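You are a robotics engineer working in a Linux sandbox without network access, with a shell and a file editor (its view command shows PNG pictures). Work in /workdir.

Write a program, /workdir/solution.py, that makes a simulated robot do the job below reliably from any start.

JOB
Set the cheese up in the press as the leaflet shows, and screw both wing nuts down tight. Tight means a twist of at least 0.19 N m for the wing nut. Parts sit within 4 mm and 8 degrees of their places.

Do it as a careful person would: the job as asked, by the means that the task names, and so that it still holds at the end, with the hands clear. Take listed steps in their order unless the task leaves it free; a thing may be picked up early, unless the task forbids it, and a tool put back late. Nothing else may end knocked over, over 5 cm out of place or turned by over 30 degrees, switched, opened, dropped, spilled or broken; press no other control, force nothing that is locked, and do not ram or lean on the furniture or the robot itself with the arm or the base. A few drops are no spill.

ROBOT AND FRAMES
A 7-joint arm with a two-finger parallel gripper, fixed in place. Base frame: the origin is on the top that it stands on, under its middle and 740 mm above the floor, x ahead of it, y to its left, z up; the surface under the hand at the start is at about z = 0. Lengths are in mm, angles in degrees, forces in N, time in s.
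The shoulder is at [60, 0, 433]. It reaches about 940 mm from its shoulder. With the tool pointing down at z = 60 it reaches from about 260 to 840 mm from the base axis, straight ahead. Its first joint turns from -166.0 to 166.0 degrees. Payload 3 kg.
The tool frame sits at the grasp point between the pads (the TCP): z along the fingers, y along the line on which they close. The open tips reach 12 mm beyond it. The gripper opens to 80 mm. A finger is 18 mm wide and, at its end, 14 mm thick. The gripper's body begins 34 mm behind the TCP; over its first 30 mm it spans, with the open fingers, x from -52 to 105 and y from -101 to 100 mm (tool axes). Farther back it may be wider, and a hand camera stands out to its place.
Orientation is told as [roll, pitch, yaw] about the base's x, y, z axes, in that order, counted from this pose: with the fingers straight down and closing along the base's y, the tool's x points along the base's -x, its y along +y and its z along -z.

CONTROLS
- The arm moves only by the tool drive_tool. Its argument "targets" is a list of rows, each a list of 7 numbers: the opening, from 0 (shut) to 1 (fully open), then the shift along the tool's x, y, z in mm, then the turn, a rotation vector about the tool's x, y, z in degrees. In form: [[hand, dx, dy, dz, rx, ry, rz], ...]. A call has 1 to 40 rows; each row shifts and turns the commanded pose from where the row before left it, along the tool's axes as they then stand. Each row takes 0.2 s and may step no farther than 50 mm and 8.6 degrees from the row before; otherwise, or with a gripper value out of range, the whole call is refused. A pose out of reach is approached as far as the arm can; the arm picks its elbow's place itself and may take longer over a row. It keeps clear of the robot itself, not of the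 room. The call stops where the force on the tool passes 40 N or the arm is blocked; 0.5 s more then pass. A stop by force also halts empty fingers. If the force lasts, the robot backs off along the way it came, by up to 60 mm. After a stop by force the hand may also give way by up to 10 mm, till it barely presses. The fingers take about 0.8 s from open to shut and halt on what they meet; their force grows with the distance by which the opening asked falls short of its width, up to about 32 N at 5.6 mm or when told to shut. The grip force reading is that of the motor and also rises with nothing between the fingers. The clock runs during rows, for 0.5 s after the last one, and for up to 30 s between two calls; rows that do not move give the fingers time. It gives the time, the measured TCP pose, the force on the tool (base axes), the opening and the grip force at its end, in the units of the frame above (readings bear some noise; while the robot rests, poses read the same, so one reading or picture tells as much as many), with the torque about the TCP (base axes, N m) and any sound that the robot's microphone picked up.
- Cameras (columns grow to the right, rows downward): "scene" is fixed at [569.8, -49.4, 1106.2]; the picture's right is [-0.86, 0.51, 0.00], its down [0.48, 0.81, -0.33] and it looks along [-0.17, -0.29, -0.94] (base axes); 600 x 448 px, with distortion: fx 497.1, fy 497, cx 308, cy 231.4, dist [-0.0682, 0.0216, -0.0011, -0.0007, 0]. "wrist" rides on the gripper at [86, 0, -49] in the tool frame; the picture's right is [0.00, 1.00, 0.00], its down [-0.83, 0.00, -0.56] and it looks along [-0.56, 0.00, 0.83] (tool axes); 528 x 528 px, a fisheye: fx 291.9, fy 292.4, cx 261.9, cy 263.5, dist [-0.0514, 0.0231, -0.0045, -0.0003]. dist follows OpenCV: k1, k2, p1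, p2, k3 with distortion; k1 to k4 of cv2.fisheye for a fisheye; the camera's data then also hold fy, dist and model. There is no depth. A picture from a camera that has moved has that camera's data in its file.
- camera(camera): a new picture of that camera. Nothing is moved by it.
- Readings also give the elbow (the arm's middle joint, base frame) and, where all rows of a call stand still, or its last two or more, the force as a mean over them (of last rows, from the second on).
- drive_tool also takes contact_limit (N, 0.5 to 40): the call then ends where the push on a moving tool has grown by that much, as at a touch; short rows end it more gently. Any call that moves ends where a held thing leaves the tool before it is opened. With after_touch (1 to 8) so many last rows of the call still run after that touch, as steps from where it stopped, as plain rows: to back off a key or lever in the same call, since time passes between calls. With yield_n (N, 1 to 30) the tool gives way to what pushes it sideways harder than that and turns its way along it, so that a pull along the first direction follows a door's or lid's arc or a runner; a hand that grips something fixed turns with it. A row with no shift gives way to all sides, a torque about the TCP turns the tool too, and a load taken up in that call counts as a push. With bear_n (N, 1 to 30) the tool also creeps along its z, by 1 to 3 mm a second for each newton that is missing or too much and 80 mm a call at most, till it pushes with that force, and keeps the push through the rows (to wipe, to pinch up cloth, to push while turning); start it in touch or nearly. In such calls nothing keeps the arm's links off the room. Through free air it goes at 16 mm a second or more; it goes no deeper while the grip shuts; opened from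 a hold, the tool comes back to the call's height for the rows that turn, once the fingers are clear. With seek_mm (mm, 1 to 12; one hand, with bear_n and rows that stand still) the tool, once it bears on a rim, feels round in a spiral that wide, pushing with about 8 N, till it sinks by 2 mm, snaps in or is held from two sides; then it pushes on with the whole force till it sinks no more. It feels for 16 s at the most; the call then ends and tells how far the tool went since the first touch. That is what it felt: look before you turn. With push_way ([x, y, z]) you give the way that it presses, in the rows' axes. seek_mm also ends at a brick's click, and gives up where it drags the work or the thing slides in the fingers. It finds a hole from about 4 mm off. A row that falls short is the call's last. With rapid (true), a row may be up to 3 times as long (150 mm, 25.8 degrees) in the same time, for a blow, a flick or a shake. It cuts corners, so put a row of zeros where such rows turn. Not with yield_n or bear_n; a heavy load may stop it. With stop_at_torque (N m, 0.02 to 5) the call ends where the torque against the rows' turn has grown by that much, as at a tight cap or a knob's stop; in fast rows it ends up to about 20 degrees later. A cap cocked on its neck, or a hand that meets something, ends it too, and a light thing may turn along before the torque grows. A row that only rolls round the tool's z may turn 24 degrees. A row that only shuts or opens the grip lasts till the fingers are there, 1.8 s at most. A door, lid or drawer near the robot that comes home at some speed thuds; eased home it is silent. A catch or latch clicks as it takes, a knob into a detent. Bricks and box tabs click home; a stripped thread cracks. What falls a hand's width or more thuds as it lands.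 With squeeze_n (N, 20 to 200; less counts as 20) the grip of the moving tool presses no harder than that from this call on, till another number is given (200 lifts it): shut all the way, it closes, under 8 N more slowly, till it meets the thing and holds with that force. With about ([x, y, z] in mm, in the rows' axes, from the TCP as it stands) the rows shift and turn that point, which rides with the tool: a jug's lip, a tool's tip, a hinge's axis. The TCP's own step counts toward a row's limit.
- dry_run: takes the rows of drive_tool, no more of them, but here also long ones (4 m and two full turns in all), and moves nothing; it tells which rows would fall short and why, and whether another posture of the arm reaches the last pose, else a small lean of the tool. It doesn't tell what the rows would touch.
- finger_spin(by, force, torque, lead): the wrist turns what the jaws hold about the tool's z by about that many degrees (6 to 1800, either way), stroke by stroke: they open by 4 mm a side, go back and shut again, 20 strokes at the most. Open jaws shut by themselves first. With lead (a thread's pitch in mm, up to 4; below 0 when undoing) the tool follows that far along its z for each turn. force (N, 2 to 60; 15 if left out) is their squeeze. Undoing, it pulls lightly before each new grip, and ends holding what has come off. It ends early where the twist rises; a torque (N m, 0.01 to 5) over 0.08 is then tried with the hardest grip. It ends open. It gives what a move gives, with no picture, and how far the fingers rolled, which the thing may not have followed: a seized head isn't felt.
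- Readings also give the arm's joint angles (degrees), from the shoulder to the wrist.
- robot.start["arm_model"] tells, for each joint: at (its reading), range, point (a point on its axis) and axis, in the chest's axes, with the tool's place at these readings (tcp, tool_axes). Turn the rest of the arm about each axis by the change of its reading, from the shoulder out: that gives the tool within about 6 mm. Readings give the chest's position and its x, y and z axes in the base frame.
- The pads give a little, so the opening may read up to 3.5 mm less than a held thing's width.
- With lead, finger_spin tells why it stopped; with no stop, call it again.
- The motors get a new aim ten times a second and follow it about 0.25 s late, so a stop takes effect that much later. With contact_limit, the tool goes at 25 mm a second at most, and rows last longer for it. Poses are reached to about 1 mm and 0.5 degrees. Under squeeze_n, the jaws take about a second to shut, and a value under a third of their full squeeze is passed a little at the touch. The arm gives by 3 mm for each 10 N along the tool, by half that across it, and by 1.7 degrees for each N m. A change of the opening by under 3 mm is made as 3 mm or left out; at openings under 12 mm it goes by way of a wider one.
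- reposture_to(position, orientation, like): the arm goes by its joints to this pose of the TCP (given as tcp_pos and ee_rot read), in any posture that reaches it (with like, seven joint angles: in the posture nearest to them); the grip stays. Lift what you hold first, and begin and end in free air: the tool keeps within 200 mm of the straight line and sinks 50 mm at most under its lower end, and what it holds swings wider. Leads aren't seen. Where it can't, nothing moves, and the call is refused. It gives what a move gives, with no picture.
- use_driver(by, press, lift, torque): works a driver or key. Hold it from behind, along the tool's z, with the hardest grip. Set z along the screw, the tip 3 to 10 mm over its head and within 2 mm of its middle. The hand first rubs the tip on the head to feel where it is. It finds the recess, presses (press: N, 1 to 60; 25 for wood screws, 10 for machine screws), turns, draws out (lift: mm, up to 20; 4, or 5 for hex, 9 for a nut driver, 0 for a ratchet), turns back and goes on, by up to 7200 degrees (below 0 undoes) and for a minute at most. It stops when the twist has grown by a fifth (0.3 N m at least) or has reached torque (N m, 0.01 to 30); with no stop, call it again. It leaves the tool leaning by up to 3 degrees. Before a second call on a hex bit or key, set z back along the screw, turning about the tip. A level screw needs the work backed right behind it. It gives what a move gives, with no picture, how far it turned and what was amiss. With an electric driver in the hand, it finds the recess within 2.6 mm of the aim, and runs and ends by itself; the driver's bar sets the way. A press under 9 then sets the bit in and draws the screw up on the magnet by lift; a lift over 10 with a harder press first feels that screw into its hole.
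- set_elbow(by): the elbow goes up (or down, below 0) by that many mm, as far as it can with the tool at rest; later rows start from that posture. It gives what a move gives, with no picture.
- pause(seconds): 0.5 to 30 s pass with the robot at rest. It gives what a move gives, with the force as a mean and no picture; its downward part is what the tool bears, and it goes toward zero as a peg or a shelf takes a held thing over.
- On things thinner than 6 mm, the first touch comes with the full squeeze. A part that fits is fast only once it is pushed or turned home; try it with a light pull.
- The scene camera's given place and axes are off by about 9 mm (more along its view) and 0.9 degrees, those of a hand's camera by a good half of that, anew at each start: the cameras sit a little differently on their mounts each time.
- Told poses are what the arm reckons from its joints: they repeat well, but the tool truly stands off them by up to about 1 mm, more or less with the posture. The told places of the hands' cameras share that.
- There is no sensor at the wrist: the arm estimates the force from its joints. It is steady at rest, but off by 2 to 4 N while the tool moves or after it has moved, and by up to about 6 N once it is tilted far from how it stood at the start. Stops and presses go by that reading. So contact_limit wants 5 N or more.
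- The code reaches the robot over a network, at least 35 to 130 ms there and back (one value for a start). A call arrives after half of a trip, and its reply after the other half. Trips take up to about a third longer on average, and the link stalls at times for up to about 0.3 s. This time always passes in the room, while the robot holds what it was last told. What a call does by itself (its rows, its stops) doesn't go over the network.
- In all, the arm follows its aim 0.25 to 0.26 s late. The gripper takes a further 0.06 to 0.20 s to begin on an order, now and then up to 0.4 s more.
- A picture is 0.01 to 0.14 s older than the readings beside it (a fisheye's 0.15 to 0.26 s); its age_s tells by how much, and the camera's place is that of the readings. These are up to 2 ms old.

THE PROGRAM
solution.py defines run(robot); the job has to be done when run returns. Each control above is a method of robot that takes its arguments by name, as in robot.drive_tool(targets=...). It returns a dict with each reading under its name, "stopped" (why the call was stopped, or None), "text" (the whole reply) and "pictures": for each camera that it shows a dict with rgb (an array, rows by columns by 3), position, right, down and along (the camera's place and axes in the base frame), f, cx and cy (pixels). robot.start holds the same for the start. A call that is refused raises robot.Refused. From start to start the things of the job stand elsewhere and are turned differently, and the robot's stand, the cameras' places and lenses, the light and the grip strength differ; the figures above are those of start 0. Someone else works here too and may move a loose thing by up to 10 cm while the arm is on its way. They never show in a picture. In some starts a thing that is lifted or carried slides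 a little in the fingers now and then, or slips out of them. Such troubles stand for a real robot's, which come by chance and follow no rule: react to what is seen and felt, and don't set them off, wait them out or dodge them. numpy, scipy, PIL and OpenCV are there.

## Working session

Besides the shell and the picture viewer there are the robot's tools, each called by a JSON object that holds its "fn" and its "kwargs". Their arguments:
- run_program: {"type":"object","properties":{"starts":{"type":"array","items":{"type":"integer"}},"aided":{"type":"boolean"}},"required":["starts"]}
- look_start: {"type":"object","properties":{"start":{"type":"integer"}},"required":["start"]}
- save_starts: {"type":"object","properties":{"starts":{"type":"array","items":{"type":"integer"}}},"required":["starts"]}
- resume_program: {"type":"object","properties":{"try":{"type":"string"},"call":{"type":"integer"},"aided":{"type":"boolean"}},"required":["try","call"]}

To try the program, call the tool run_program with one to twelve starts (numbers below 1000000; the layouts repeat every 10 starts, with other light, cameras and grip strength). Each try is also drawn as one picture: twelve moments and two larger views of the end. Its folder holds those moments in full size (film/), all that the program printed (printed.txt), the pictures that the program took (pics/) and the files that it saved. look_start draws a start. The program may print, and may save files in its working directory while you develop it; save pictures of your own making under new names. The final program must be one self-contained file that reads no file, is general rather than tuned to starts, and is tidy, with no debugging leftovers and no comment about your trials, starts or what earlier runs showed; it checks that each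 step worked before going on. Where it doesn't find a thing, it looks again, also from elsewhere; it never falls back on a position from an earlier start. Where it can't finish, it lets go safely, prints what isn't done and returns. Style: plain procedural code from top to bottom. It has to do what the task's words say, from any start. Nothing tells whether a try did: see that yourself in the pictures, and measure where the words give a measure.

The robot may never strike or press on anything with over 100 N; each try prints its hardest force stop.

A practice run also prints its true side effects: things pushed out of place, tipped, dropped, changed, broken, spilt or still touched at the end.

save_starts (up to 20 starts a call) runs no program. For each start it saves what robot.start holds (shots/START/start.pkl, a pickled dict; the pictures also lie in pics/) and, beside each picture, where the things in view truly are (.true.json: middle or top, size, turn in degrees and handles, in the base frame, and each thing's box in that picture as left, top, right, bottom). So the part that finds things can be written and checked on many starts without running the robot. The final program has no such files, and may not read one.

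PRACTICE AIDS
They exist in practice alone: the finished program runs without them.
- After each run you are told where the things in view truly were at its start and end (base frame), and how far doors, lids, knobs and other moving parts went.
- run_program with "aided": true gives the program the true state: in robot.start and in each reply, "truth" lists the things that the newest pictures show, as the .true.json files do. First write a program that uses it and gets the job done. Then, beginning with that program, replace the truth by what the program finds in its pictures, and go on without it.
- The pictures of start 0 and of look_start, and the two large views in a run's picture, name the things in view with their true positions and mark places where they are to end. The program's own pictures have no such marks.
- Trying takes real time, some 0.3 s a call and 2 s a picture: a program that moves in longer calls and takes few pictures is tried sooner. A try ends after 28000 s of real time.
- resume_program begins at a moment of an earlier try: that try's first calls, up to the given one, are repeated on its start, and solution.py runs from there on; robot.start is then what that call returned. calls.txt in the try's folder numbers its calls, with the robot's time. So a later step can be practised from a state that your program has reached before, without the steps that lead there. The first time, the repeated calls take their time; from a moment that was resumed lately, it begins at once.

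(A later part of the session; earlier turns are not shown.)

```bash
cd /workdir/runs/022_start40; grep -n -i "force\|SOUND\|swing\|PRINT" log.txt | cut -c1-260 | head -30; grep -n -i "40 N\|force" calls.txt | head; head -c 1200 calls.txt
```

```text
52:  93.7    drive feel_to 8 {'contact_limit': 7.0}: p=[395.6, -383.2, 47.6] rot=[4.2, -0.1, 138.4] F=[0.0, -0.8, 1.6] T=[0.21, -0.08, 0.0] gap=3.8 q=[-43, 41, -5, 128, -4, 10, -181] stopped in row 8: the force on the tool changed by as much as was asked; the 
75: 132.2    drive feel_to 10 {'contact_limit': 7.0}: p=[383.9, -394.1, 111.7] rot=[0.3, 0.4, 138.6] F=[-0.6, 1.4, -1.7] T=[0.03, -0.2, -0.03] gap=4.3 q=[-52, 31, 1, 133, -3, 16, -187] stopped in row 10: the force on the tool changed by as much as was asked; t
92: 157.3    drive feel_to 10 {'contact_limit': 7.0}: p=[665.0, -473.3, 47.2] rot=[-0.3, 22.8, 134.8] F=[-1.6, 0.9, 0.6] T=[-0.16, 0.0, -0.03] gap=37.4 q=[-36, 68, -3, 78, -2, 11, -169] stopped in row 9: the force on the tool changed by as much as was asked; t
93: 158.6    drive feel_to 4 {'contact_limit': 7.0}: p=[664.9, -473.1, 47.2] rot=[-0.3, 22.9, 134.8] F=[-1.4, -0.2, 0.3] T=[-0.14, -0.05, -0.04] gap=37.4 q=[-36, 68, -3, 78, -3, 11, -169] stopped in row 3: the force on the tool changed by as much as was asked;
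111: 196.4    drive feel_to 15 {'contact_limit': 7.0}: p=[352.0, -434.1, 136.2] rot=[-0.3, 0.6, 93.5] F=[-1.4, 0.5, 1.2] T=[0.09, -0.15, -0.03] gap=37.6 q=[-56, 28, 0, 132, 0, 20, -149] stopped in row 15: the force on the tool changed by as much as was asked; 
136: 244.9    drive feel_to 23 {'contact_limit': 7.0}: p=[322.3, -408.7, 166.0] rot=[-0.1, 0.1, -41.7] F=[-1.3, 2.5, 0.9] T=[-0.27, -0.05, -0.18] gap=41.9 q=[-56, 20, -1, 140, 0, 21, -16] stopped in row 23: the force on the tool changed by as much as was asked
153: 281.4    drive feel_to 27 {'contact_limit': 7.0}: p=[335.6, -242.8, 24.4] rot=[-0.1, 0.2, 150.2] F=[-0.8, 0.5, 1.3] T=[-0.03, -0.15, -0.06] gap=23.6 q=[-47, 46, 16, 128, 121, -13, 52] stopped in row 26: the force on the tool changed by as much as was aske
154: 282.5    drive feel_to 4 {'contact_limit': 7.0}: p=[335.6, -242.8, 24.4] rot=[-0.1, 0.2, 150.2] F=[-0.7, 0.3, 0.7] T=[0.0, -0.15, -0.08] gap=23.6 q=[-48, 46, 16, 128, 121, -13, 52] stopped in row 3: the force on the tool changed by as much as was asked; t
182: 345.5       swing off [-46.8  13.1  12.1 172.5  27.2  -6.   28. ] [-47.   12.9  10.2 173.1  20.2  -6.3  33.1]
217: 414.6    drive feel_to 27 {'contact_limit': 7.0}: p=[355.3, -229.8, 15.9] rot=[0.0, 0.3, 128.1] F=[-0.1, 3.1, 1.8] T=[-0.31, -0.07, 0.09] gap=20.6 q=[-44, 48, 17, 127, 116, -14, 83] stopped in row 25: the force on the tool changed by as much as was asked;
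218: 415.8    drive feel_to 4 {'contact_limit': 7.0}: p=[355.4, -229.8, 15.9] rot=[0.0, 0.3, 128.2] F=[0.4, 2.5, 2.0] T=[-0.33, -0.09, -0.04] gap=20.6 q=[-44, 48, 17, 127, 116, -14, 83] stopped in row 3: the force on the tool changed by as much as was asked; t
239: 462.1    drive feel_to 16 {'contact_limit': 7.0}: p=[424.6, -499.2, 232.8] rot=[0.0, 0.0, 111.4] F=[-0.2, 1.1, -1.5] T=[-0.14, -0.05, 0.03] gap=20.6 q=[-53, 27, -1, 112, 1, 41, -166] stopped in row 8: the force on the tool changed by as much as was asked;
241: 467.5    drive start_thread 8 {'contact_limit': 7}: p=[424.4, -500.9, 231.9] rot=[0.2, -0.4, -129.1] F=[-0.9, -3.0, 0.1] T=[0.08, 0.07, 0.02] gap=20.6 q=[-15, 35, -42, 111, 32, 46, 55] stopped in row 3: the force on the tool changed by as much as was aske
264: 507.7    drive feel_to 18 {'contact_limit': 7.0}: p=[276.4, -364.6, 234.6] rot=[0.0, -0.2, 105.0] F=[-1.7, -0.8, -0.7] T=[0.01, -0.11, -0.08] gap=20.6 q=[-52, 1, -7, 152, 0, 27, -165] stopped in row 7: the force on the tool passed its limit at 40 N (the r
265: 509.1    drive feel_to 12 {'contact_limit': 7.0}: p=[276.4, -364.5, 233.6] rot=[0.0, -0.2, 105.0] F=[-2.1, -0.9, 0.1] T=[0.1, -0.05, -0.07] gap=20.6 q=[-52, 2, -7, 152, 0, 27, -165] stopped in row 4: the force on the tool changed by as much as was asked; 
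267: 514.8    drive start_thread 8 {'contact_limit': 7}: p=[276.1, -366.3, 232.5] rot=[-0.2, 0.0, -135.2] F=[-2.2, -2.5, 0.8] T=[-0.01, -0.02, -0.07] gap=20.6 q=[-43, 2, -17, 152, 1, 27, 75] stopped in row 5: the force on the tool changed by as much as was ask
271: 524.3       swing off [-57.3  -2.4   0.  144.7  -0.   37.7 -27.8] [-43.6  -2.6 -13.8 144.8  -1.1  37.6 -27.1]
339: 679.9       swing off [-57.2  -1.5   0.  145.2  -0.   36.3 -27.8] [-38.3  -1.6 -19.  145.   -0.9  36.7 -27.1]
434: 846.6 PRINT The cheese is set up in the press and both wing nuts are tight.
1 1.9 s drive_tool
2 3.4 s reposture_to
3 4.9 s reposture_to
4 6.4 s reposture_to
5 7.5 s pause
6 7.6 s camera
7 9.1 s reposture_to
8 10.2 s pause
9 10.3 s camera
10 13.1 s reposture_to
11 14.2 s pause
12 14.3 s camera
13 17.2 s reposture_to
14 20.1 s reposture_to
15 21.2 s pause
16 21.3 s camera
17 24.1 s reposture_to
18 25.3 s pause
19 25.4 s camera
20 41.7 s reposture_to
21 44.6 s reposture_to
22 45.7 s pause
23 45.8 s camera
24 48.6 s reposture_to
25 49.8 s pause
26 49.9 s camera
27 52.8 s reposture_to
28 53.9 s pause
29 54.0 s camera
30 58.2 s reposture_to
31 59.7 s reposture_to
32 61.1 s reposture_to
33 62.6 s reposture_to
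34 64.0 s reposture_to
35 65.1 s pause
36 65.3 s camera
37 67.0 s drive_tool
38 68.0 s drive_tool
39 70.8 s drive_tool
40 72.1 s drive_tool
41 73.2 s pause
42 73.3 s camera
43 75.7 s drive_tool
44 77.2 s drive_tool
45 79.1 s reposture_to
46 80.6 s reposture_to
47 82.1 s reposture_to
48 83.5 s reposture_to
49 84.5 s drive_tool
50 85.6 s pause
51 85.7 s camera
52 87.6 s drive_tool
53 88.5 s drive_tool
54 89.5 s drive_tool
55 90.5 s drive_tool
56 91.6 s drive_tool
57 93.7 s drive_tool
58 94.8 s drive_tool
59 96.6 s drive_tool
60 97.7 s pause
61 97.8 s camera
6
```

View /workdir/runs/022_start40/film.png

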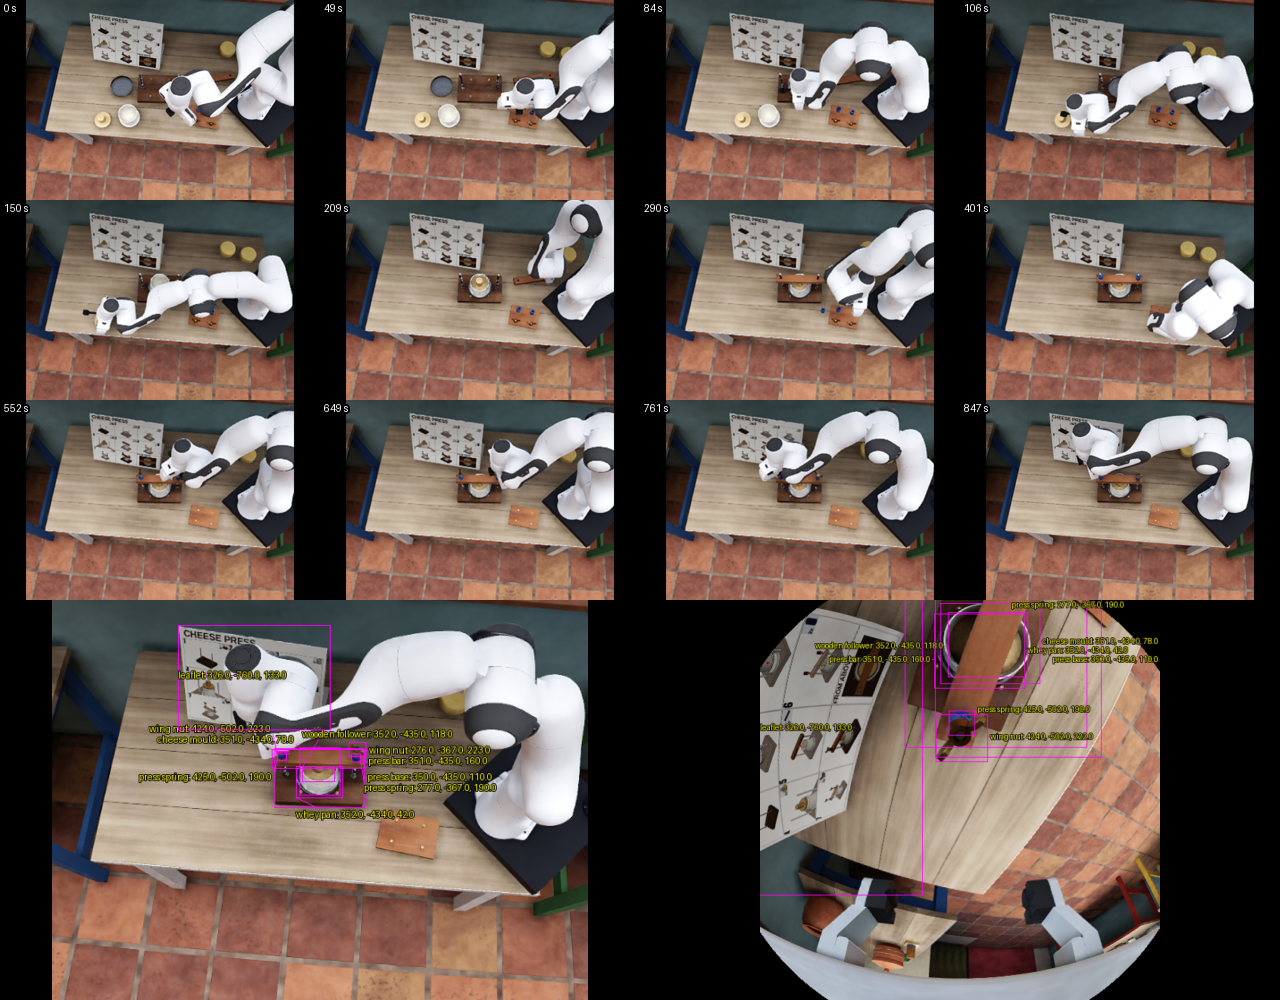

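```bash
cd /workdir/runs/022_start40; sed -n 1,275p log.txt | grep -v "opening\|travelled" | cut -c1-215 | sed 's/stopped in row/row/; s/the force on the tool//' | awk 'NR<=95'
```

```text
   0.0   find press 700 p=[ 354.4 -432.9    0. ] rpy=[  0.    0.  138.4] 0.86 0.44 
   0.0   find press 700 p=[ 336.1 -465.1    0. ] rpy=[  0.    0.  138.2] 0.58 0.37 
   7.5 look 0 find_press p=[ 354.8 -432.6  339.9] rpy=[ -0.1   0.  -55.6] gap 80.0
   7.5   find press 400 p=[ 354.1 -435.7    0. ] rpy=[  0.    0.  137.9] 0.68 0.34 0.32 0.23 TRUE [350.0, -434.0, 110.0] foot 0.0 yaw 138.0 tilt 0
  10.2 look 1 circle_press p=[ 398.5 -430.   319.8] rpy=[ -0.1  -0.1 -56.1] gap 80.0
  14.2 look 2 circle_press p=[ 376.5 -468.7  299.7] rpy=[  -0.1   -0.2 -140.9] gap 80.0
  21.2 look 3 circle_press p=[ 348.8 -391.2  290.2] rpy=[ 0.  -0.2 34. ] gap 80.0
  25.3 look 4 circle_press p=[ 298.6 -388.5  289.9] rpy=[ -0.2   0.1 113.9] gap 80.0
  25.3   fit find_press press  p=[ 350.7 -433.6    0. ] rpy=[  0.    0.  -41.4] 0.86 change p=[-3.9 -0.8  0. ] rpy=[0.  0.  0.7] TRUE [350.0, -434.0, 110.0] foot 0.0 yaw 138.0 tilt 0
  25.3   find mould 600 p=[ 597.4 -415.1    0. ] rpy=[0. 0. 0.] 0.52 0.32 0.2 0.24 0.24 TRUE [595.0, -418.0, 43.0] foot 0.0 yaw 157.0 tilt 0
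  25.3   find follower 600 p=[ 727.7 -500.4    0. ] rpy=[0. 0. 0.] 0.87 0.23 TRUE [724.0, -505.0, 30.0] foot 0.0 yaw 139.0 tilt 0
  25.3   find pan 600 p=[ 515.8 -595.5    0. ] rpy=[0. 0. 0.] 0.66 0.3 0.22 TRUE [513.0, -598.0, 10.0] foot 0.0 yaw 135.0 tilt 0
  25.3   find bar 600 p=[  52.9 -274.6    0. ] rpy=[  0.    0.  149.7] 0.87 0.57 0.55 0.44 TRUE [54.0, -272.0, 12.0] foot 0.0 yaw 149.0 tilt 0
  25.3   find board 600 p=[ 262.6 -135.6    0. ] rpy=[  0.   0. 128.] 0.81 0.49 0.44 
  25.3   find leaflet 600 p=[ 328.5 -759.9    0. ] rpy=[  0.    0.  129.3] 0.49 0.35 0.33 TRUE [326.0, -760.0, 133.0] foot 0.0 yaw 129.0 tilt 0
  25.3   find cheese 1 400 p=[-222.9 -251.8    0. ] rpy=[0. 0. 0.] 0.67 0.67 0.3 0.33 0.35 
  25.3   find cheese 2 400 p=[-149.9 -366.1    0. ] rpy=[0. 0. 0.] 0.67 0.3 0.35 
  25.3 > search_board {'nut 1': 240.0, 'nut 2': 240.0}
  45.7 look 5 look_round p=[ 322.1 -175.8  210.2] rpy=[ -0.1  -0.2 -33.5] gap 80.0
  49.8 look 6 look_round p=[ 321.9 -175.5  209.8] rpy=[-0.1 -0.2 51.2] gap 80.0
  53.9 look 7 look_round p=[ 322.  -175.   209.7] rpy=[ -0.2   0.1 135.9] gap 80.0
  53.9   find board 250 p=[ 264.7 -136.6    0. ] rpy=[  0.    0.  128.2] 0.85 0.4 0.43 0.38 TRUE [265.0, -136.0, 10.0] foot 0.0 yaw 127.0 tilt 0
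  53.9   find spring 1 90 p=[ 215.8 -123.6   10. ] rpy=[0. 0. 0.] 0.87 0.8 0.2 0.12 TRUE [217.0, -123.0, 28.0] foot 10.0 yaw 127.0 tilt 0
  53.9   find spring 2 90 p=[ 265.4 -186.8   10. ] rpy=[0. 0. 0.] 0.8 0.2 0.12 TRUE [266.0, -186.0, 28.0] foot 10.0 yaw 127.0 tilt 0
  53.9   find nut 1 90 p=[264.1 -79.3  10. ] rpy=[  0.    0.  128.2] 0.89 0.89 0.18 0.3 0.37 TRUE [266.0, -79.0, 24.0] foot 10.0 yaw 127.0 tilt 0
  53.9   find nut 2 90 p=[ 319.8 -150.5   10. ] rpy=[  0.   0. 128.] 0.89 TRUE [320.0, -151.0, 24.0] foot 10.0 yaw 127.0 tilt 0
  53.9 > pick_up pan {'nut 1': 240.0, 'nut 2': 240.0}
  53.9 > grip pan {'nut 1': 240.0, 'nut 2': 240.0}
  64.0 > is_still_there pan {'nut 1': 240.0, 'nut 2': 240.0}
  65.1 look 8 is_still_there p=[ 574.2 -562.1  106. ] rpy=[  0.1   0.  119.9] gap 80.0
  65.1   find pan 140 p=[ 512.5 -597.7    0. ] rpy=[0. 0. 0.] 0.72 0.24 0.14 0.17 TRUE [513.0, -598.0, 10.0] foot 0.0 yaw 135.0 tilt 0
  70.8    drive feel_to 11 {'contact_limit': 7.0}: p=[570.9, -563.5, 15.1] rot=[0.1, 0.0, 119.9] F=[-0.9, -0.2, 1.1] T=[-0.01, -0.2, 0.07] gap=27.1 q=[-48, 80, 0, 50, 0, 50, -168] 
  73.2 look 9 grip p=[ 570.7 -564.    15.5] rpy=[  0.1  -0.1 120.2] gap 3.8
  73.2   fit_near sits_in_hand pan p=[ 513.6 -598.4    0.6] rpy=[ -0.7  -0.1 120.2] 0.52 change p=[-1.1 -0.6  0.6] rpy=[-0.7 -0.1 -0. ] TRUE [513.0, -597.0, 10.0] foot 0.0 yaw 135.0 tilt 0
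  77.2 > aim pan {'nut 1': 240.0, 'nut 2': 240.0}
  85.6 look 10 aim p=[ 394.  -382.2   76.1] rpy=[  1.1  -0.1 138.5] gap 3.8
  85.6   fit_near sits_in_hand pan p=[ 349.7 -432.3   58.4] rpy=[ -3.1   0.1 138.5] 0.94 change p=[ 0.9 -0.1 -4. ] rpy=[-3.3  0.2 -0. ] TRUE [350.0, -432.0, 67.0] foot 53.0 yaw 154.0 tilt 3
  85.6   fit check_press press  p=[ 348.3 -432.6    0. ] rpy=[  0.    0.  -41.5] 0.54 change p=[-2.5 -0.8  0. ] rpy=[ 0.   0.  -0.1] TRUE [350.0, -434.0, 110.0] foot 0.0 yaw 138.0 tilt 0
  91.6 > lead_in pan {'nut 1': 240.0, 'nut 2': 240.0}
  93.7    drive feel_to 8 {'contact_limit': 7.0}: p=[395.6, -383.2, 47.6] rot=[4.2, -0.1, 138.4] F=[0.0, -0.8, 1.6] T=[0.21, -0.08, 0.0] gap=3.8 q=[-43, 41, -5, 128, -4, 10, -181] row 8: the force on the 
  96.6 > check_seat pan {'nut 1': 240.0, 'nut 2': 240.0}
  97.7 look 11 check_seat p=[ 395.7 -383.1  147.6] rpy=[  4.2  -0.1 138.4] gap 19.6
  97.7   fit check_press press  p=[ 350.9 -434.4    0. ] rpy=[  0.    0.  -41.4] 0.88 change p=[ 0.6 -0.4  0. ] rpy=[ 0.   0.  -0.1] TRUE [350.0, -434.0, 110.0] foot 0.0 yaw 138.0 tilt 0
  97.7   fit_near check_seat pan p=[ 351.4 -433.8   32.6] rpy=[ -0.1  -0.1 138.4] 0.75 change p=[-0.  -0.8  0.6] rpy=[-0.1 -0.1  0. ] TRUE [351.0, -433.0, 42.0] foot 32.0 yaw 154.0 tilt 0
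  97.7 > pick_up mould {'nut 1': 240.0, 'nut 2': 240.0}
  97.7 > grip mould {'nut 1': 240.0, 'nut 2': 240.0}
 102.9 > is_still_there mould {'nut 1': 240.0, 'nut 2': 240.0}
 104.0 look 12 is_still_there p=[ 633.4 -378.8  165.5] rpy=[  0.2  -0.1 134.9] gap 19.6
 104.0   find mould 140 p=[ 595.6 -418.7    0. ] rpy=[0. 0. 0.] 0.74 0.21 0.24 0.14 0.2 TRUE [595.0, -418.0, 43.0] foot 0.0 yaw 157.0 tilt 0
 109.4    drive feel_to 11 {'contact_limit': 7.0}: p=[631.6, -382.0, 75.5] rot=[0.0, 0.0, 135.2] F=[-1.9, 2.0, 0.9] T=[-0.34, -0.17, 0.06] gap=27.8 q=[-33, 55, 0, 88, 0, 36, -169] 
 111.8 look 13 grip p=[ 631.5 -382.    75.5] rpy=[  0.1   0.  135.1] gap 4.3
 111.8   fit_near sits_in_hand mould p=[ 595.7 -418.7    0.8] rpy=[  0.3  -0.6 135.1] 0.66 change p=[-0.1 -0.   0.8] rpy=[ 0.3 -0.6 -0. ] TRUE [596.0, -418.0, 43.0] foot 0.0 yaw 157.0 tilt 0
 115.8 > aim mould {'nut 1': 240.0, 'nut 2': 240.0}
 123.7 look 14 aim p=[ 383.1 -395.3  147.4] rpy=[ -0.4   0.7 138.6] gap 4.3
 123.7   fit_near sits_in_hand mould p=[ 352.  -433.7   72.7] rpy=[ -0.8   0.2 138.6] 0.75 change p=[-0.5 -1.3  0.5] rpy=[-0.6  0.1  0. ] TRUE [350.0, -433.0, 114.0] foot 70.0 yaw 161.0 tilt 1
 123.7   fit check_press press  p=[ 350.7 -434.5    0. ] rpy=[  0.    0.  -41.5] 0.91 change p=[ 0.5 -0.7  0. ] rpy=[ 0.   0.  -0.1] TRUE [350.0, -434.0, 110.0] foot 0.0 yaw 138.0 tilt 0
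 129.6 > lead_in mould {'nut 1': 240.0, 'nut 2': 240.0}
 132.2    drive feel_to 10 {'contact_limit': 7.0}: p=[383.9, -394.1, 111.7] rot=[0.3, 0.4, 138.6] F=[-0.6, 1.4, -1.7] T=[0.03, -0.2, -0.03] gap=4.3 q=[-52, 31, 1, 133, -3, 16, -187] row 10: the force on t
 135.1 > check_seat mould {'nut 1': 240.0, 'nut 2': 240.0}
 136.2 look 15 check_seat p=[ 383.3 -394.7  212.1] rpy=[  0.2   0.9 138.6] gap 20.4
 136.2   fit check_press press  p=[ 350.9 -434.1    0. ] rpy=[  0.    0.  -41.5] 0.88 change p=[ 0.5 -0.2  0. ] rpy=[ 0.   0.  -0.1] TRUE [350.0, -434.0, 110.0] foot 0.0 yaw 138.0 tilt 0
 136.2   fit_near check_seat mould p=[ 351.3 -432.5   37.3] rpy=[ -0.1  -0.2 138.6] 0.87 change p=[ 0.7 -1.4  1.3] rpy=[-0.1 -0.2  0. ] TRUE [351.0, -432.0, 78.0] foot 36.0 yaw 161.0 tilt 0
 136.2 > pick_up follower {'nut 1': 240.0, 'nut 2': 240.0}
 136.2 > grip follower {'nut 1': 240.0, 'nut 2': 240.0}
 143.7 > is_still_there follower {'nut 1': 240.0, 'nut 2': 240.0}
 144.8 look 16 is_still_there p=[ 702.7 -475.1  130.7] rpy=[  0.1  23.1 135. ] gap 20.4
 144.8   find follower 140 p=[ 724.2 -504.     0. ] rpy=[0. 0. 0.] 0.91 0.09 0.06 0.19 TRUE [724.0, -505.0, 30.0] foot 0.0 yaw 139.0 tilt 0
 150.3    drive feel_to 11 {'contact_limit': 7.0}: p=[724.8, -502.6, 47.6] rot=[-0.4, 22.8, 134.8] F=[-0.7, 0.1, 2.3] T=[-0.06, 0.26, -0.16] gap=60.4 q=[-36, 84, -2, 45, -3, 28, -168] 
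 151.5 > set_aside {'nut 1': 240.0, 'nut 2': 240.0}
 155.0 > set_down 28.4999999999999 {'nut 1': 240.0, 'nut 2': 240.0}
 157.3    drive feel_to 10 {'contact_limit': 7.0}: p=[665.0, -473.3, 47.2] rot=[-0.3, 22.8, 134.8] F=[-1.6, 0.9, 0.6] T=[-0.16, 0.0, -0.03] gap=37.4 q=[-36, 68, -3, 78, -2, 11, -169] row 9: the force on t
 158.6    drive feel_to 4 {'contact_limit': 7.0}: p=[664.9, -473.1, 47.2] rot=[-0.3, 22.9, 134.8] F=[-1.4, -0.2, 0.3] T=[-0.14, -0.05, -0.04] gap=37.4 q=[-36, 68, -3, 78, -3, 11, -169] row 3: the force on
 161.7 > grip follower {'nut 1': 240.0, 'nut 2': 240.0}
 164.4 > is_still_there follower {'nut 1': 240.0, 'nut 2': 240.0}
 165.6 look 17 is_still_there p=[ 664.5 -474.5  138.2] rpy=[  0.1   0.1 104.9] gap 53.4
 165.6   find follower 140 p=[ 665.6 -473.6    0. ] rpy=[0. 0. 0.] 0.81 0.14 0.1 0.1 0.05 TRUE [665.0, -474.0, 30.0] foot 0.0 yaw 139.0 tilt 0
 170.7    drive feel_to 10 {'contact_limit': 7.0}: p=[665.8, -473.6, 48.1] rot=[-0.3, -0.1, 104.9] F=[0.8, 0.5, 1.3] T=[-0.25, 0.1, -0.07] gap=60.4 q=[-38, 77, -1, 51, 2, 52, -144] 
 173.1 look 18 grip p=[ 665.9 -473.6   47.9] rpy=[ -0.3  -0.1 104.9] gap 37.6
 173.1   fit_near sits_in_hand follower p=[ 665.7 -473.3    0. ] rpy=[ -0.   -0.8 104.9] 0.82 change p=[ 0.3 -0.1  0. ] rpy=[-0.  -0.8  0. ] TRUE [666.0, -474.0, 30.0] foot 0.0 yaw 139.0 tilt 0
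 176.8 > aim follower {'nut 1': 240.0, 'nut 2': 240.0}
 186.9 look 19 aim p=[ 350.6 -434.1  186.9] rpy=[-0.7  0.7 93.7] gap 37.6
 186.9   fit_near sits_in_hand follower p=[ 350.3 -434.4  139.3] rpy=[-0.4 -0.2 93.7] 0.72 change p=[-0.   0.5  0.3] rpy=[-0.  -0.2  0. ] TRUE [350.0, -435.0, 169.0] foot 138.0 yaw 128.0 tilt 1
 186.9   fit check_press press  p=[ 349.7 -434.2    0. ] rpy=[  0.    0.  -41.4] 0.84 change p=[-0.4 -1.1  0. ] rpy=[0. 0. 0.] TRUE [350.0, -434.0, 110.0] foot 0.0 yaw 138.0 tilt 0
 192.6 > lead_in follower {'nut 1': 240.0, 'nut 2': 240.0}
 196.4    drive feel_to 15 {'contact_limit': 7.0}: p=[352.0, -434.1, 136.2] rot=[-0.3, 0.6, 93.5] F=[-1.4, 0.5, 1.2] T=[0.09, -0.15, -0.03] gap=37.6 q=[-56, 28, 0, 132, 0, 20, -149] row 15: the force on t
 199.3 > check_seat follower {'nut 1': 240.0, 'nut 2': 240.0}
 200.4 look 20 check_seat p=[ 351.9 -432.8  236.1] rpy=[-0.3  0.6 93.5] gap 53.5
 200.4   fit check_press press  p=[ 350.  -434.2    0. ] rpy=[  0.    0.  -41.4] 0.85 change p=[-0.1 -0.9  0. ] rpy=[0. 0. 0.] TRUE [350.0, -434.0, 110.0] foot 0.0 yaw 138.0 tilt 0
 200.4   fit_near check_seat follower p=[ 352.1 -434.3   89. ] rpy=[-0.1  0.5 93.5] 0.84 change p=[-0.1 -2.   1. ] rpy=[-0.1  0.5 -0. ] TRUE [352.0, -433.0, 118.0] foot 88.0 yaw 128.0 tilt 0
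 200.4 > pick_up bar {'nut 1': 240.0, 'nut 2': 240.0}
 200.4 > grip bar {'nut 1': 240.0, 'nut 2': 240.0}
 206.6 > is_still_there bar {'nut 1': 240.0, 'nut 2': 240.0}
 207.7 look 21 is_still_there p=[  20.5 -255.3  109.1] rpy=[  0.1   0.  -30.4] gap 53.5
 207.7   find bar 140 p=[  55.2 -271.1    0. ] rpy=[  0.    0.  149.7] 0.73 0.57 0.46 0.4 0.53 TRUE [54.0, -272.0, 12.0] foot 0.0 yaw 149.0 tilt 0
 213.1    drive feel_to 11 {'contact_limit': 7.0}: p=[21.7, -252.2, 18.1] rot=[0.1, 0.1, -30.4] F=[-0.6, 0.6, 0.1] T=[-0.37, 0.12, 0.17] gap=64.6 q=[-118, 48, 22, 162, 32, -32, -100] 
```

```bash
cd /workdir/runs/022_start40; sed -n '225,345p' log.txt | grep -v "opening" | cut -c1-235 | sed 's/stopped in row/row/; s/the force on the tool//' | grep -v "> stroke"
```

```text
 437.0    drive feel_to 11 {'contact_limit': 7.0}: p=[355.7, -231.4, 15.2] rot=[0.0, -0.1, -52.1] F=[-1.3, 2.0, 2.4] T=[-0.18, -0.27, 0.17] gap=43.5 q=[-38, 42, 0, 148, 2, -10, 13] 
 439.4 look 36 grip p=[ 355.7 -231.4   15.2] rpy=[  0.   -0.1 -52.1] gap 20.6
 439.4   fit_near sits_in_hand nut 1 p=[ 355.7 -230.3    1.2] rpy=[ -0.   -0.1 -51.7] 0.66 change p=[-0.9  0.5  1.2] rpy=[-0.  -0.1  0.3] TRUE [356.0, -231.0, 14.0] foot 0.0 yaw 127.0 tilt 0
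 439.4   fit_near sits_in_hand nut 1 p=[ 355.7 -230.3    1.2] rpy=[ -0.    0.  -51.8] 0.65 change p=[-0.9  0.6  1.2] rpy=[-0.   0.   0.2] TRUE [356.0, -231.0, 14.0] foot 0.0 yaw 127.0 tilt 0
 443.7 > aim nut 1 {'nut 1': 240.0, 'nut 2': 240.0}
 450.9    travelled: p=[402.4, -437.9, 265.6] rot=[0.0, -0.2, 110.5] F=[-1.1, 2.4, -1.5] T=[-0.11, -0.03, -0.15] gap=20.6 q=[-54, 15, 2, 126, -1, 40, -162] 
 453.1 look 37 aim p=[ 403.5 -438.3  249.9] rpy=[ -0.1   0.  111.4] gap 20.6
 453.1   fit_near sits_in_hand nut 1 p=[ 403.7 -439.7  235.6] rpy=[ -0.1  -1.8 111.9] 0.77 change p=[-0.4 -0.3 -0.3] rpy=[-0.  -1.9  0.2] TRUE [404.0, -440.0, 249.0] foot 235.0 yaw -69.0 tilt 0
 453.1   fit_near sits_in_hand nut 1 p=[ 403.9 -440.5  235.9] rpy=[ -0.1   0.1 111.3] 0.73 change p=[-1.3 -0.3  0. ] rpy=[ 0.   0.  -0.3] TRUE [404.0, -440.0, 249.0] foot 235.0 yaw -69.0 tilt 0
 453.1   fit check_press press  p=[ 351.  -434.8    0. ] rpy=[  0.    0.  -41.6] 0.78 change p=[ 1.  -0.7  0. ] rpy=[ 0.   0.  -0.2] TRUE [350.0, -434.0, 110.0] foot 0.0 yaw 138.0 tilt 0
 453.1   fit aim press near p=[ 350.4 -435.3    0. ] rpy=[  0.    0.  -41.4] 0.64 change p=[ 0.9 -1.4  0. ] rpy=[0. 0. 0.] TRUE [350.0, -434.0, 110.0] foot 0.0 yaw 138.0 tilt 0
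 460.0 > start_thread nut 1 {'nut 1': 240.0, 'nut 2': 240.0}
 462.1    drive feel_to 16 {'contact_limit': 7.0}: p=[424.6, -499.2, 232.8] rot=[0.0, 0.0, 111.4] F=[-0.2, 1.1, -1.5] T=[-0.14, -0.05, 0.03] gap=20.6 q=[-53, 27, -1, 112, 1, 41, -166] row 8:  changed by 
 466.2    drive roll 17 {'bear_n': 5}: p=[424.3, -500.9, 231.9] rot=[0.2, -0.4, -129.1] F=[-1.2, -3.9, 5.1] T=[0.07, 0.09, -0.05] gap=20.6 q=[-15, 36, -42, 111, 32, 46, 55] 
 467.5    drive start_thread 8 {'contact_limit': 7}: p=[424.4, -500.9, 231.9] rot=[0.2, -0.4, -129.1] F=[-0.9, -3.0, 0.1] T=[0.08, 0.07, 0.02] gap=20.6 q=[-15, 35, -42, 111, 32, 46, 55] row 3:  changed b
 470.8 > pick_up nut 2 {'nut 1': 240.0, 'nut 2': 240.0}
 470.8 > grip nut 2 {'nut 1': 240.0, 'nut 2': 240.0}
 476.9    travelled: p=[320.0, -149.9, 116.0] rot=[0.1, 0.0, -52.0] F=[-1.6, 0.0, -1.6] T=[0.15, -0.28, -0.13] gap=64.5 q=[-31, 16, 2, 169, 4, -6, 19] 
 476.9 > is_still_there nut 2 {'nut 1': 240.0, 'nut 2': 240.0}
 478.0 look 38 is_still_there p=[ 320.1 -150.   115.9] rpy=[  0.1   0.  -52. ] gap 64.5
 478.0   find nut 2 140 p=[ 320.4 -151.3   10. ] rpy=[  0.    0.  128.2] 0.85 0.22 TRUE [320.0, -151.0, 24.0] foot 10.0 yaw 127.0 tilt 0
 483.8    drive feel_to 11 {'contact_limit': 7.0}: p=[320.0, -152.1, 25.6] rot=[-0.2, 0.0, -51.6] F=[-0.3, 0.3, 1.2] T=[0.03, -0.14, 0.04] gap=43.5 q=[-31, 40, 1, 160, 3, -20, 19] 
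 486.2 look 39 grip p=[ 320.  -152.1   25.7] rpy=[ -0.2  -0.1 -51.6] gap 20.6
 486.2   fit_near sits_in_hand nut 2 p=[ 319.3 -150.8   11.6] rpy=[  0.   -0.8 -51.7] 0.70 change p=[-1.  -0.6  1.6] rpy=[ 0.  -0.8  0.1] TRUE [320.0, -151.0, 24.0] foot 10.0 yaw 128.0 tilt 0
 486.2   fit_near sits_in_hand nut 2 p=[ 319.1 -150.5   11.9] rpy=[ -0.    0.  -51.8] 0.67 change p=[-1.4 -0.5  1.9] rpy=[-0.  0.  0.] TRUE [320.0, -151.0, 24.0] foot 10.0 yaw 128.0 tilt 0
 490.4 > aim nut 2 {'nut 1': 240.0, 'nut 2': 240.0}
 497.3    travelled: p=[258.4, -303.2, 265.5] rot=[-0.1, 0.1, 105.4] F=[0.1, 1.1, -3.2] T=[-0.16, 0.07, -0.24] gap=20.6 q=[-53, -14, -4, 163, -2, 31, -161] 
 499.2 look 40 aim p=[ 257.6 -303.1  249.9] rpy=[ -0.6  -0.2 105.8] gap 20.6
 499.2   fit_near sits_in_hand nut 2 p=[ 257.7 -305.   235.7] rpy=[ -0.5  -2.7 106.6] 0.80 change p=[-0.1  0.2 -0.3] rpy=[-0.1 -2.6  1. ] TRUE [258.0, -305.0, 248.0] foot 234.0 yaw -75.0 tilt 0
 499.2   fit_near sits_in_hand nut 2 p=[ 257.8 -305.4  235.6] rpy=[ -0.4  -0.1 106.2] 0.79 change p=[-0.5  0.2 -0.4] rpy=[-0.   0.   0.6] TRUE [258.0, -305.0, 248.0] foot 234.0 yaw -75.0 tilt 0
 499.2   fit check_press press  p=[ 351.7 -432.6    0. ] rpy=[  0.    0.  -41.3] 0.74 change p=[0.  1.4 0. ] rpy=[0.  0.  0.1] TRUE [350.0, -434.0, 110.0] foot 0.0 yaw 138.0 tilt 0
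 499.2   fit aim press near p=[ 351.5 -433.7    0. ] rpy=[  0.    0.  -41.4] 0.64 change p=[0.6 0.5 0. ] rpy=[0. 0. 0.] TRUE [350.0, -434.0, 110.0] foot 0.0 yaw 138.0 tilt 0
 505.8 > start_thread nut 2 {'nut 1': 240.0, 'nut 2': 240.0}
 507.7    drive feel_to 18 {'contact_limit': 7.0}: p=[276.4, -364.6, 234.6] rot=[0.0, -0.2, 105.0] F=[-1.7, -0.8, -0.7] T=[0.01, -0.11, -0.08] gap=20.6 q=[-52, 1, -7, 152, 0, 27, -165] row 7:  passed its
 509.1    drive feel_to 12 {'contact_limit': 7.0}: p=[276.4, -364.5, 233.6] rot=[0.0, -0.2, 105.0] F=[-2.1, -0.9, 0.1] T=[0.1, -0.05, -0.07] gap=20.6 q=[-52, 2, -7, 152, 0, 27, -165] row 4:  changed by a
 513.1    drive roll 17 {'bear_n': 5}: p=[276.0, -366.5, 232.5] rot=[-0.1, 0.1, -135.4] F=[-3.8, -4.0, 5.7] T=[0.01, 0.08, -0.09] gap=20.6 q=[-43, 2, -17, 152, 1, 27, 75] 
 514.8    drive start_thread 8 {'contact_limit': 7}: p=[276.1, -366.3, 232.5] rot=[-0.2, 0.0, -135.2] F=[-2.2, -2.5, 0.8] T=[-0.01, -0.02, -0.07] gap=20.6 q=[-43, 2, -17, 152, 1, 27, 75] row 5:  changed 
 524.3       swing off [-57.3  -2.4   0.  144.7  -0.   37.7 -27.8] [-43.6  -2.6 -13.8 144.8  -1.1  37.6 -27.1]
 524.3    travelled: p=[306.5, -385.0, 292.0] rot=[-0.1, 0.0, -29.4] F=[-1.6, 1.8, -0.8] T=[-0.38, -0.17, -0.18] gap=64.5 q=[-44, -3, -14, 145, -1, 38, -27] 
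 525.5 look 41 sight_nut p=[ 306.5 -384.9  292. ] rpy=[ -0.1  -0.1 -29.5] gap 64.5
 525.5   fit check_press press  p=[ 351.9 -432.1    0. ] rpy=[  0.    0.  -41.4] 0.91 change p=[-0.1  1.9  0. ] rpy=[ 0.  0. -0.] TRUE [351.0, -433.0, 110.0] foot 0.0 yaw 138.0 tilt 0
 525.5   fit sight_nut nut 2  p=[ 277.  -365.8  217.9] rpy=[   0.     0.  -134.2] 0.91 change p=[-1.7 -0.9  0.9] rpy=[0.  0.  0.4] TRUE [277.0, -366.0, 231.0] foot 217.0 yaw 45.0 tilt 0
 525.5   fit sight_nut nut 2  p=[ 277.2 -365.9  217.5] rpy=[   0.     0.  -121.6] 0.43 change p=[-1.9 -0.   0.5] rpy=[ 0.  0. -7.] TRUE [277.0, -366.0, 231.0] foot 217.0 yaw 45.0 tilt 0
 525.5   fit sight_nut nut 2  p=[ 278.9 -367.7  213.1] rpy=[  0.   0. -86.] 0.32 change p=[-0.1  2.5 -3.9] rpy=[0.  0.  8.6] TRUE [277.0, -366.0, 231.0] foot 217.0 yaw 45.0 tilt 0
 525.5   fit sight_nut nut 2  p=[ 277.4 -366.3  216.7] rpy=[  0.    0.  -82.3] 0.40 change p=[-1.   1.2 -0.3] rpy=[ 0.   0.  -7.7] TRUE [277.0, -366.0, 231.0] foot 217.0 yaw 45.0 tilt 0
 525.5   fit sight_nut nut 2  p=[ 278.  -366.5  215.8] rpy=[  0.    0.  -54.3] 0.33 change p=[ 0.   1.8 -1.2] rpy=[0.  0.  0.3] TRUE [277.0, -366.0, 231.0] foot 217.0 yaw 45.0 tilt 0
 525.5   fit sight_nut nut 2  p=[ 277.1 -365.7  218.1] rpy=[  0.    0.  -32.9] 0.37 change p=[-0.6  1.9  1.1] rpy=[0.  0.  1.7] TRUE [277.0, -366.0, 231.0] foot 217.0 yaw 45.0 tilt 0
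 525.5   fit sight_nut nut 2  p=[ 277.1 -365.8  217.7] rpy=[  0.    0.  -14.7] 0.38 change p=[0.1 1.9 0.7] rpy=[ 0.   0.  -0.1] TRUE [277.0, -366.0, 231.0] foot 217.0 yaw 45.0 tilt 0
 525.5   fit sight_nut nut 2  p=[ 277.1 -366.   217.3] rpy=[0.  0.  2.8] 0.41 change p=[0.8 1.6 0.3] rpy=[ 0.   0.  -2.6] TRUE [277.0, -366.0, 231.0] foot 217.0 yaw 45.0 tilt 0
 525.5   fit sight_nut nut 2  p=[ 274.9 -365.8  222.6] rpy=[ 0.   0.  24.9] 0.36 change p=[-0.6  2.3  5.6] rpy=[ 0.   0.  -0.5] TRUE [277.0, -366.0, 231.0] foot 217.0 yaw 45.0 tilt 0
 525.5   sight_nut nut 2 217.9 p=[ 276.5 -367.6  217. ] rpy=[   0.     0.  -134.2]
 525.5 > run_down nut 2 {'nut 1': 240.0, 'nut 2': 240.0}
 531.7    drive feel_to 7 {'contact_limit': 7.0}: p=[276.2, -368.2, 232.8] rot=[-0.1, 0.1, 45.7] F=[-0.9, -0.6, 2.0] T=[0.07, -0.06, 0.0] gap=64.5 q=[-41, 2, -18, 151, 1, 26, -106] 
 537.2    drive roll 11 {'stop_at_torque': 0.55}: p=[276.6, -365.3, 232.1] rot=[-0.1, 0.6, -104.5] F=[-0.7, 10.5, 2.5] T=[0.0, 0.15, -0.07] gap=20.6 q=[-36, 2, -23, 152, 2, 27, 43] 
 547.1    drive roll 13 {'stop_at_torque': 0.55}: p=[276.3, -366.7, 231.5] rot=[-0.2, -0.1, -104.5] F=[-6.4, 4.6, 2.9] T=[-0.29, -0.24, -0.2] gap=20.6 q=[-34, 2, -26, 152, 2, 26, 44] 
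 557.7    drive roll 12 {'stop_at_torque': 0.55}: p=[276.1, -366.8, 230.5] rot=[0.0, -0.2, -104.1] F=[-0.2, 0.4, 1.1] T=[-0.27, 0.0, -0.06] gap=20.6 q=[-32, 2, -27, 152, 2, 26, 43] 
 566.8    drive roll 13 {'stop_at_torque': 0.55}: p=[276.3, -366.7, 229.7] rot=[-0.1, 0.0, -104.6] F=[0.1, 0.9, 0.2] T=[-0.13, -0.04, -0.29] gap=20.6 q=[-31, 3, -28, 152, 3, 26, 43] 
 575.5    drive roll 12 {'stop_at_torque': 0.55}: p=[276.6, -366.3, 228.7] rot=[-0.2, 0.2, -104.8] F=[-1.6, 6.8, 1.8] T=[-0.49, -0.11, -0.16] gap=20.6 q=[-29, 3, -30, 152, 3, 26, 43] 
 584.7    drive roll 12 {'stop_at_torque': 0.55}: p=[276.5, -366.2, 228.4] rot=[-0.3, 0.1, -104.6] F=[0.8, 3.8, 1.6] T=[-0.22, -0.19, -0.29] gap=20.6 q=[-28, 3, -30, 152, 3, 26, 43] 
 593.7    drive roll 12 {'stop_at_torque': 0.55}: p=[276.4, -366.4, 227.7] rot=[-0.1, 0.0, -104.3] F=[-0.8, -1.3, 0.0] T=[-0.02, -0.08, 0.04] gap=20.6 q=[-28, 3, -31, 152, 4, 26, 42] 
 602.6    drive roll 13 {'stop_at_torque': 0.55}: p=[276.3, -366.2, 226.8] rot=[-0.2, 0.1, -104.4] F=[-1.8, -0.1, 1.7] T=[-0.05, -0.14, 0.04] gap=20.6 q=[-28, 3, -31, 152, 4, 26, 42] 
 611.6    drive roll 12 {'stop_at_torque': 0.55}: p=[276.3, -366.8, 226.7] rot=[-0.3, 0.0, -104.8] F=[-4.2, -1.3, -0.4] T=[-0.17, -0.01, -0.07] gap=20.6 q=[-28, 3, -31, 152, 4, 26, 43] 
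 635.0    drive roll 72 {'stop_at_torque': 0.5}: p=[276.4, -366.8, 225.4] rot=[-0.1, -0.2, -104.1] F=[0.5, -0.7, 0.5] T=[-0.16, -0.03, -0.09] gap=20.6 q=[-27, 4, -32, 152, 4, 25, 42] 
 658.6    drive roll 73 {'stop_at_torque': 0.5}: p=[276.2, -366.4, 224.8] rot=[-0.1, 0.2, -104.0] F=[0.7, 0.4, 1.5] T=[-0.18, 0.06, 0.03] gap=20.6 q=[-26, 4, -32, 152, 5, 26, 41] 
 666.6    drive roll 73 {'stop_at_torque': 0.5}: p=[276.3, -366.5, 224.0] rot=[0.0, 0.0, 65.9] F=[-0.6, 1.9, -0.1] T=[-0.19, -0.08, -0.01] gap=20.6 q=[-36, 4, -23, 152, 3, 25, -128] row 6: the torque grew by the amount asked
 666.6 > is_tight {'nut 1': 240.0, 'nut 2': np.float64(2199.1991274040474)}
 670.0    drive roll 15 {'stop_at_torque': 0.42}: p=[276.3, -366.5, 224.0] rot=[0.1, 0.0, 65.8] F=[0.4, 1.8, -1.3] T=[-0.18, 0.02, 0.01] gap=20.6 q=[-36, 4, -23, 152, 3, 25, -128] row 6: the torque grew by the amount asked; 
 673.3    drive roll 15 {'stop_at_torque': 0.42}: p=[276.3, -366.5, 224.0] rot=[0.1, 0.0, 66.1] F=[0.0, 0.8, 0.6] T=[-0.07, -0.1, -0.04] gap=20.6 q=[-36, 4, -23, 152, 3, 25, -128] row 5: the torque grew by the amount asked; 
 679.9       swing off [-57.2  -1.5   0.  145.2  -0.   36.3 -27.8] [-38.3  -1.6 -19.  145.   -0.9  36.7 -27.1]
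 679.9    travelled: p=[306.9, -383.9, 284.1] rot=[0.0, 0.2, -29.5] F=[-1.8, 2.2, 1.2] T=[-0.39, -0.19, 0.04] gap=64.3 q=[-38, -2, -19, 145, -1, 37, -27] 
 681.0 look 42 sight_nut p=[ 306.8 -384.   284.1] rpy=[  0.    0.2 -29.5] gap 64.3
 681.0   fit check_press press  p=[ 351.5 -432.5    0. ] rpy=[  0.    0.  -41.3] 0.91 change p=[-0.2  1.3  0. ] rpy=[0.  0.  0.1] TRUE [351.0, -434.0, 110.0] foot 0.0 yaw 138.0 tilt 0
 681.0   fit sight_nut nut 2  p=[ 276.2 -366.1  210.6] rpy=[ 0.   0.  68.3] 0.38 change p=[0.2 0.3 1.8] rpy=[0.  0.  1.6] TRUE [276.0, -367.0, 223.0] foot 209.0 yaw -75.0 tilt 0
 681.0   fit sight_nut nut 2  p=[ 280.5 -369.   202.4] rpy=[ 0.  0. 85.] 0.39 change p=[-2.3 -4.4 -6.4] rpy=[ 0.   0.  -1.6] TRUE [276.0, -367.0, 223.0] foot 209.0 yaw -75.0 tilt 0
 681.0   fit sight_nut nut 2  p=[ 276.4 -366.4  210.2] rpy=[  0.    0.  105.7] 0.91 change p=[-0.  -0.2  1.4] rpy=[ 0.  0. -1.] TRUE [276.0, -367.0, 223.0] foot 209.0 yaw -75.0 tilt 0
```

```bash
cd /workdir/runs/022_start41; cat > /workdir/dev/lg.sh <<'E'
#!/bin/bash
# lg.sh run_dir t0 t1
awk -v a=${2:-0} -v b=${3:-99999} '$1>=a && $1<=b' /workdir/runs/$1/log.txt | grep -v "opening\|> stroke\|fit sight_nut\|> is_still\|> pick_up" | sed "s/{'nut 1.*}$//; s/stopped in row/row/; s/the force on the tool//; s/ T=\[[^]]*\]//; s/{'contact_limit': 7.0}//; s/changed by as much.*/touch/; s/  */ /g" | cut -c1-${4:-200}
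E
chmod +x /workdir/dev/lg.sh; grep -n "PRINT\|SOUND" log.txt | cut -c1-200; grep "40 N" ../022_start40/log.txt
```

```text
112: 187.0    SOUND heard: thud
114: 187.0 PRINT Mishap: the arm was stopped on its way (the held thing left the tool; the commanded pose is now the measured one).
161: 267.1    SOUND heard: thud
163: 267.1 PRINT Mishap: the arm was stopped on its way (the held thing left the tool; the commanded pose is now the measured one).
194: 334.6 PRINT Mishap: the bar missed its rod.
237: 429.5 PRINT Mishap: the spring slipped out of the fingers.
324: 587.3 PRINT Mishap: the nut slipped out of the fingers.
565:1094.2 PRINT The cheese is set up in the press and both wing nuts are tight.
 507.7    drive feel_to 18 {'contact_limit': 7.0}: p=[276.4, -364.6, 234.6] rot=[0.0, -0.2, 105.0] F=[-1.7, -0.8, -0.7] T=[0.01, -0.11, -0.08] gap=20.6 q=[-52, 1, -7, 152, 0, 27, -165] stopped in row 7: the force on the tool passed its limit at 40 N (the readings are from af
```

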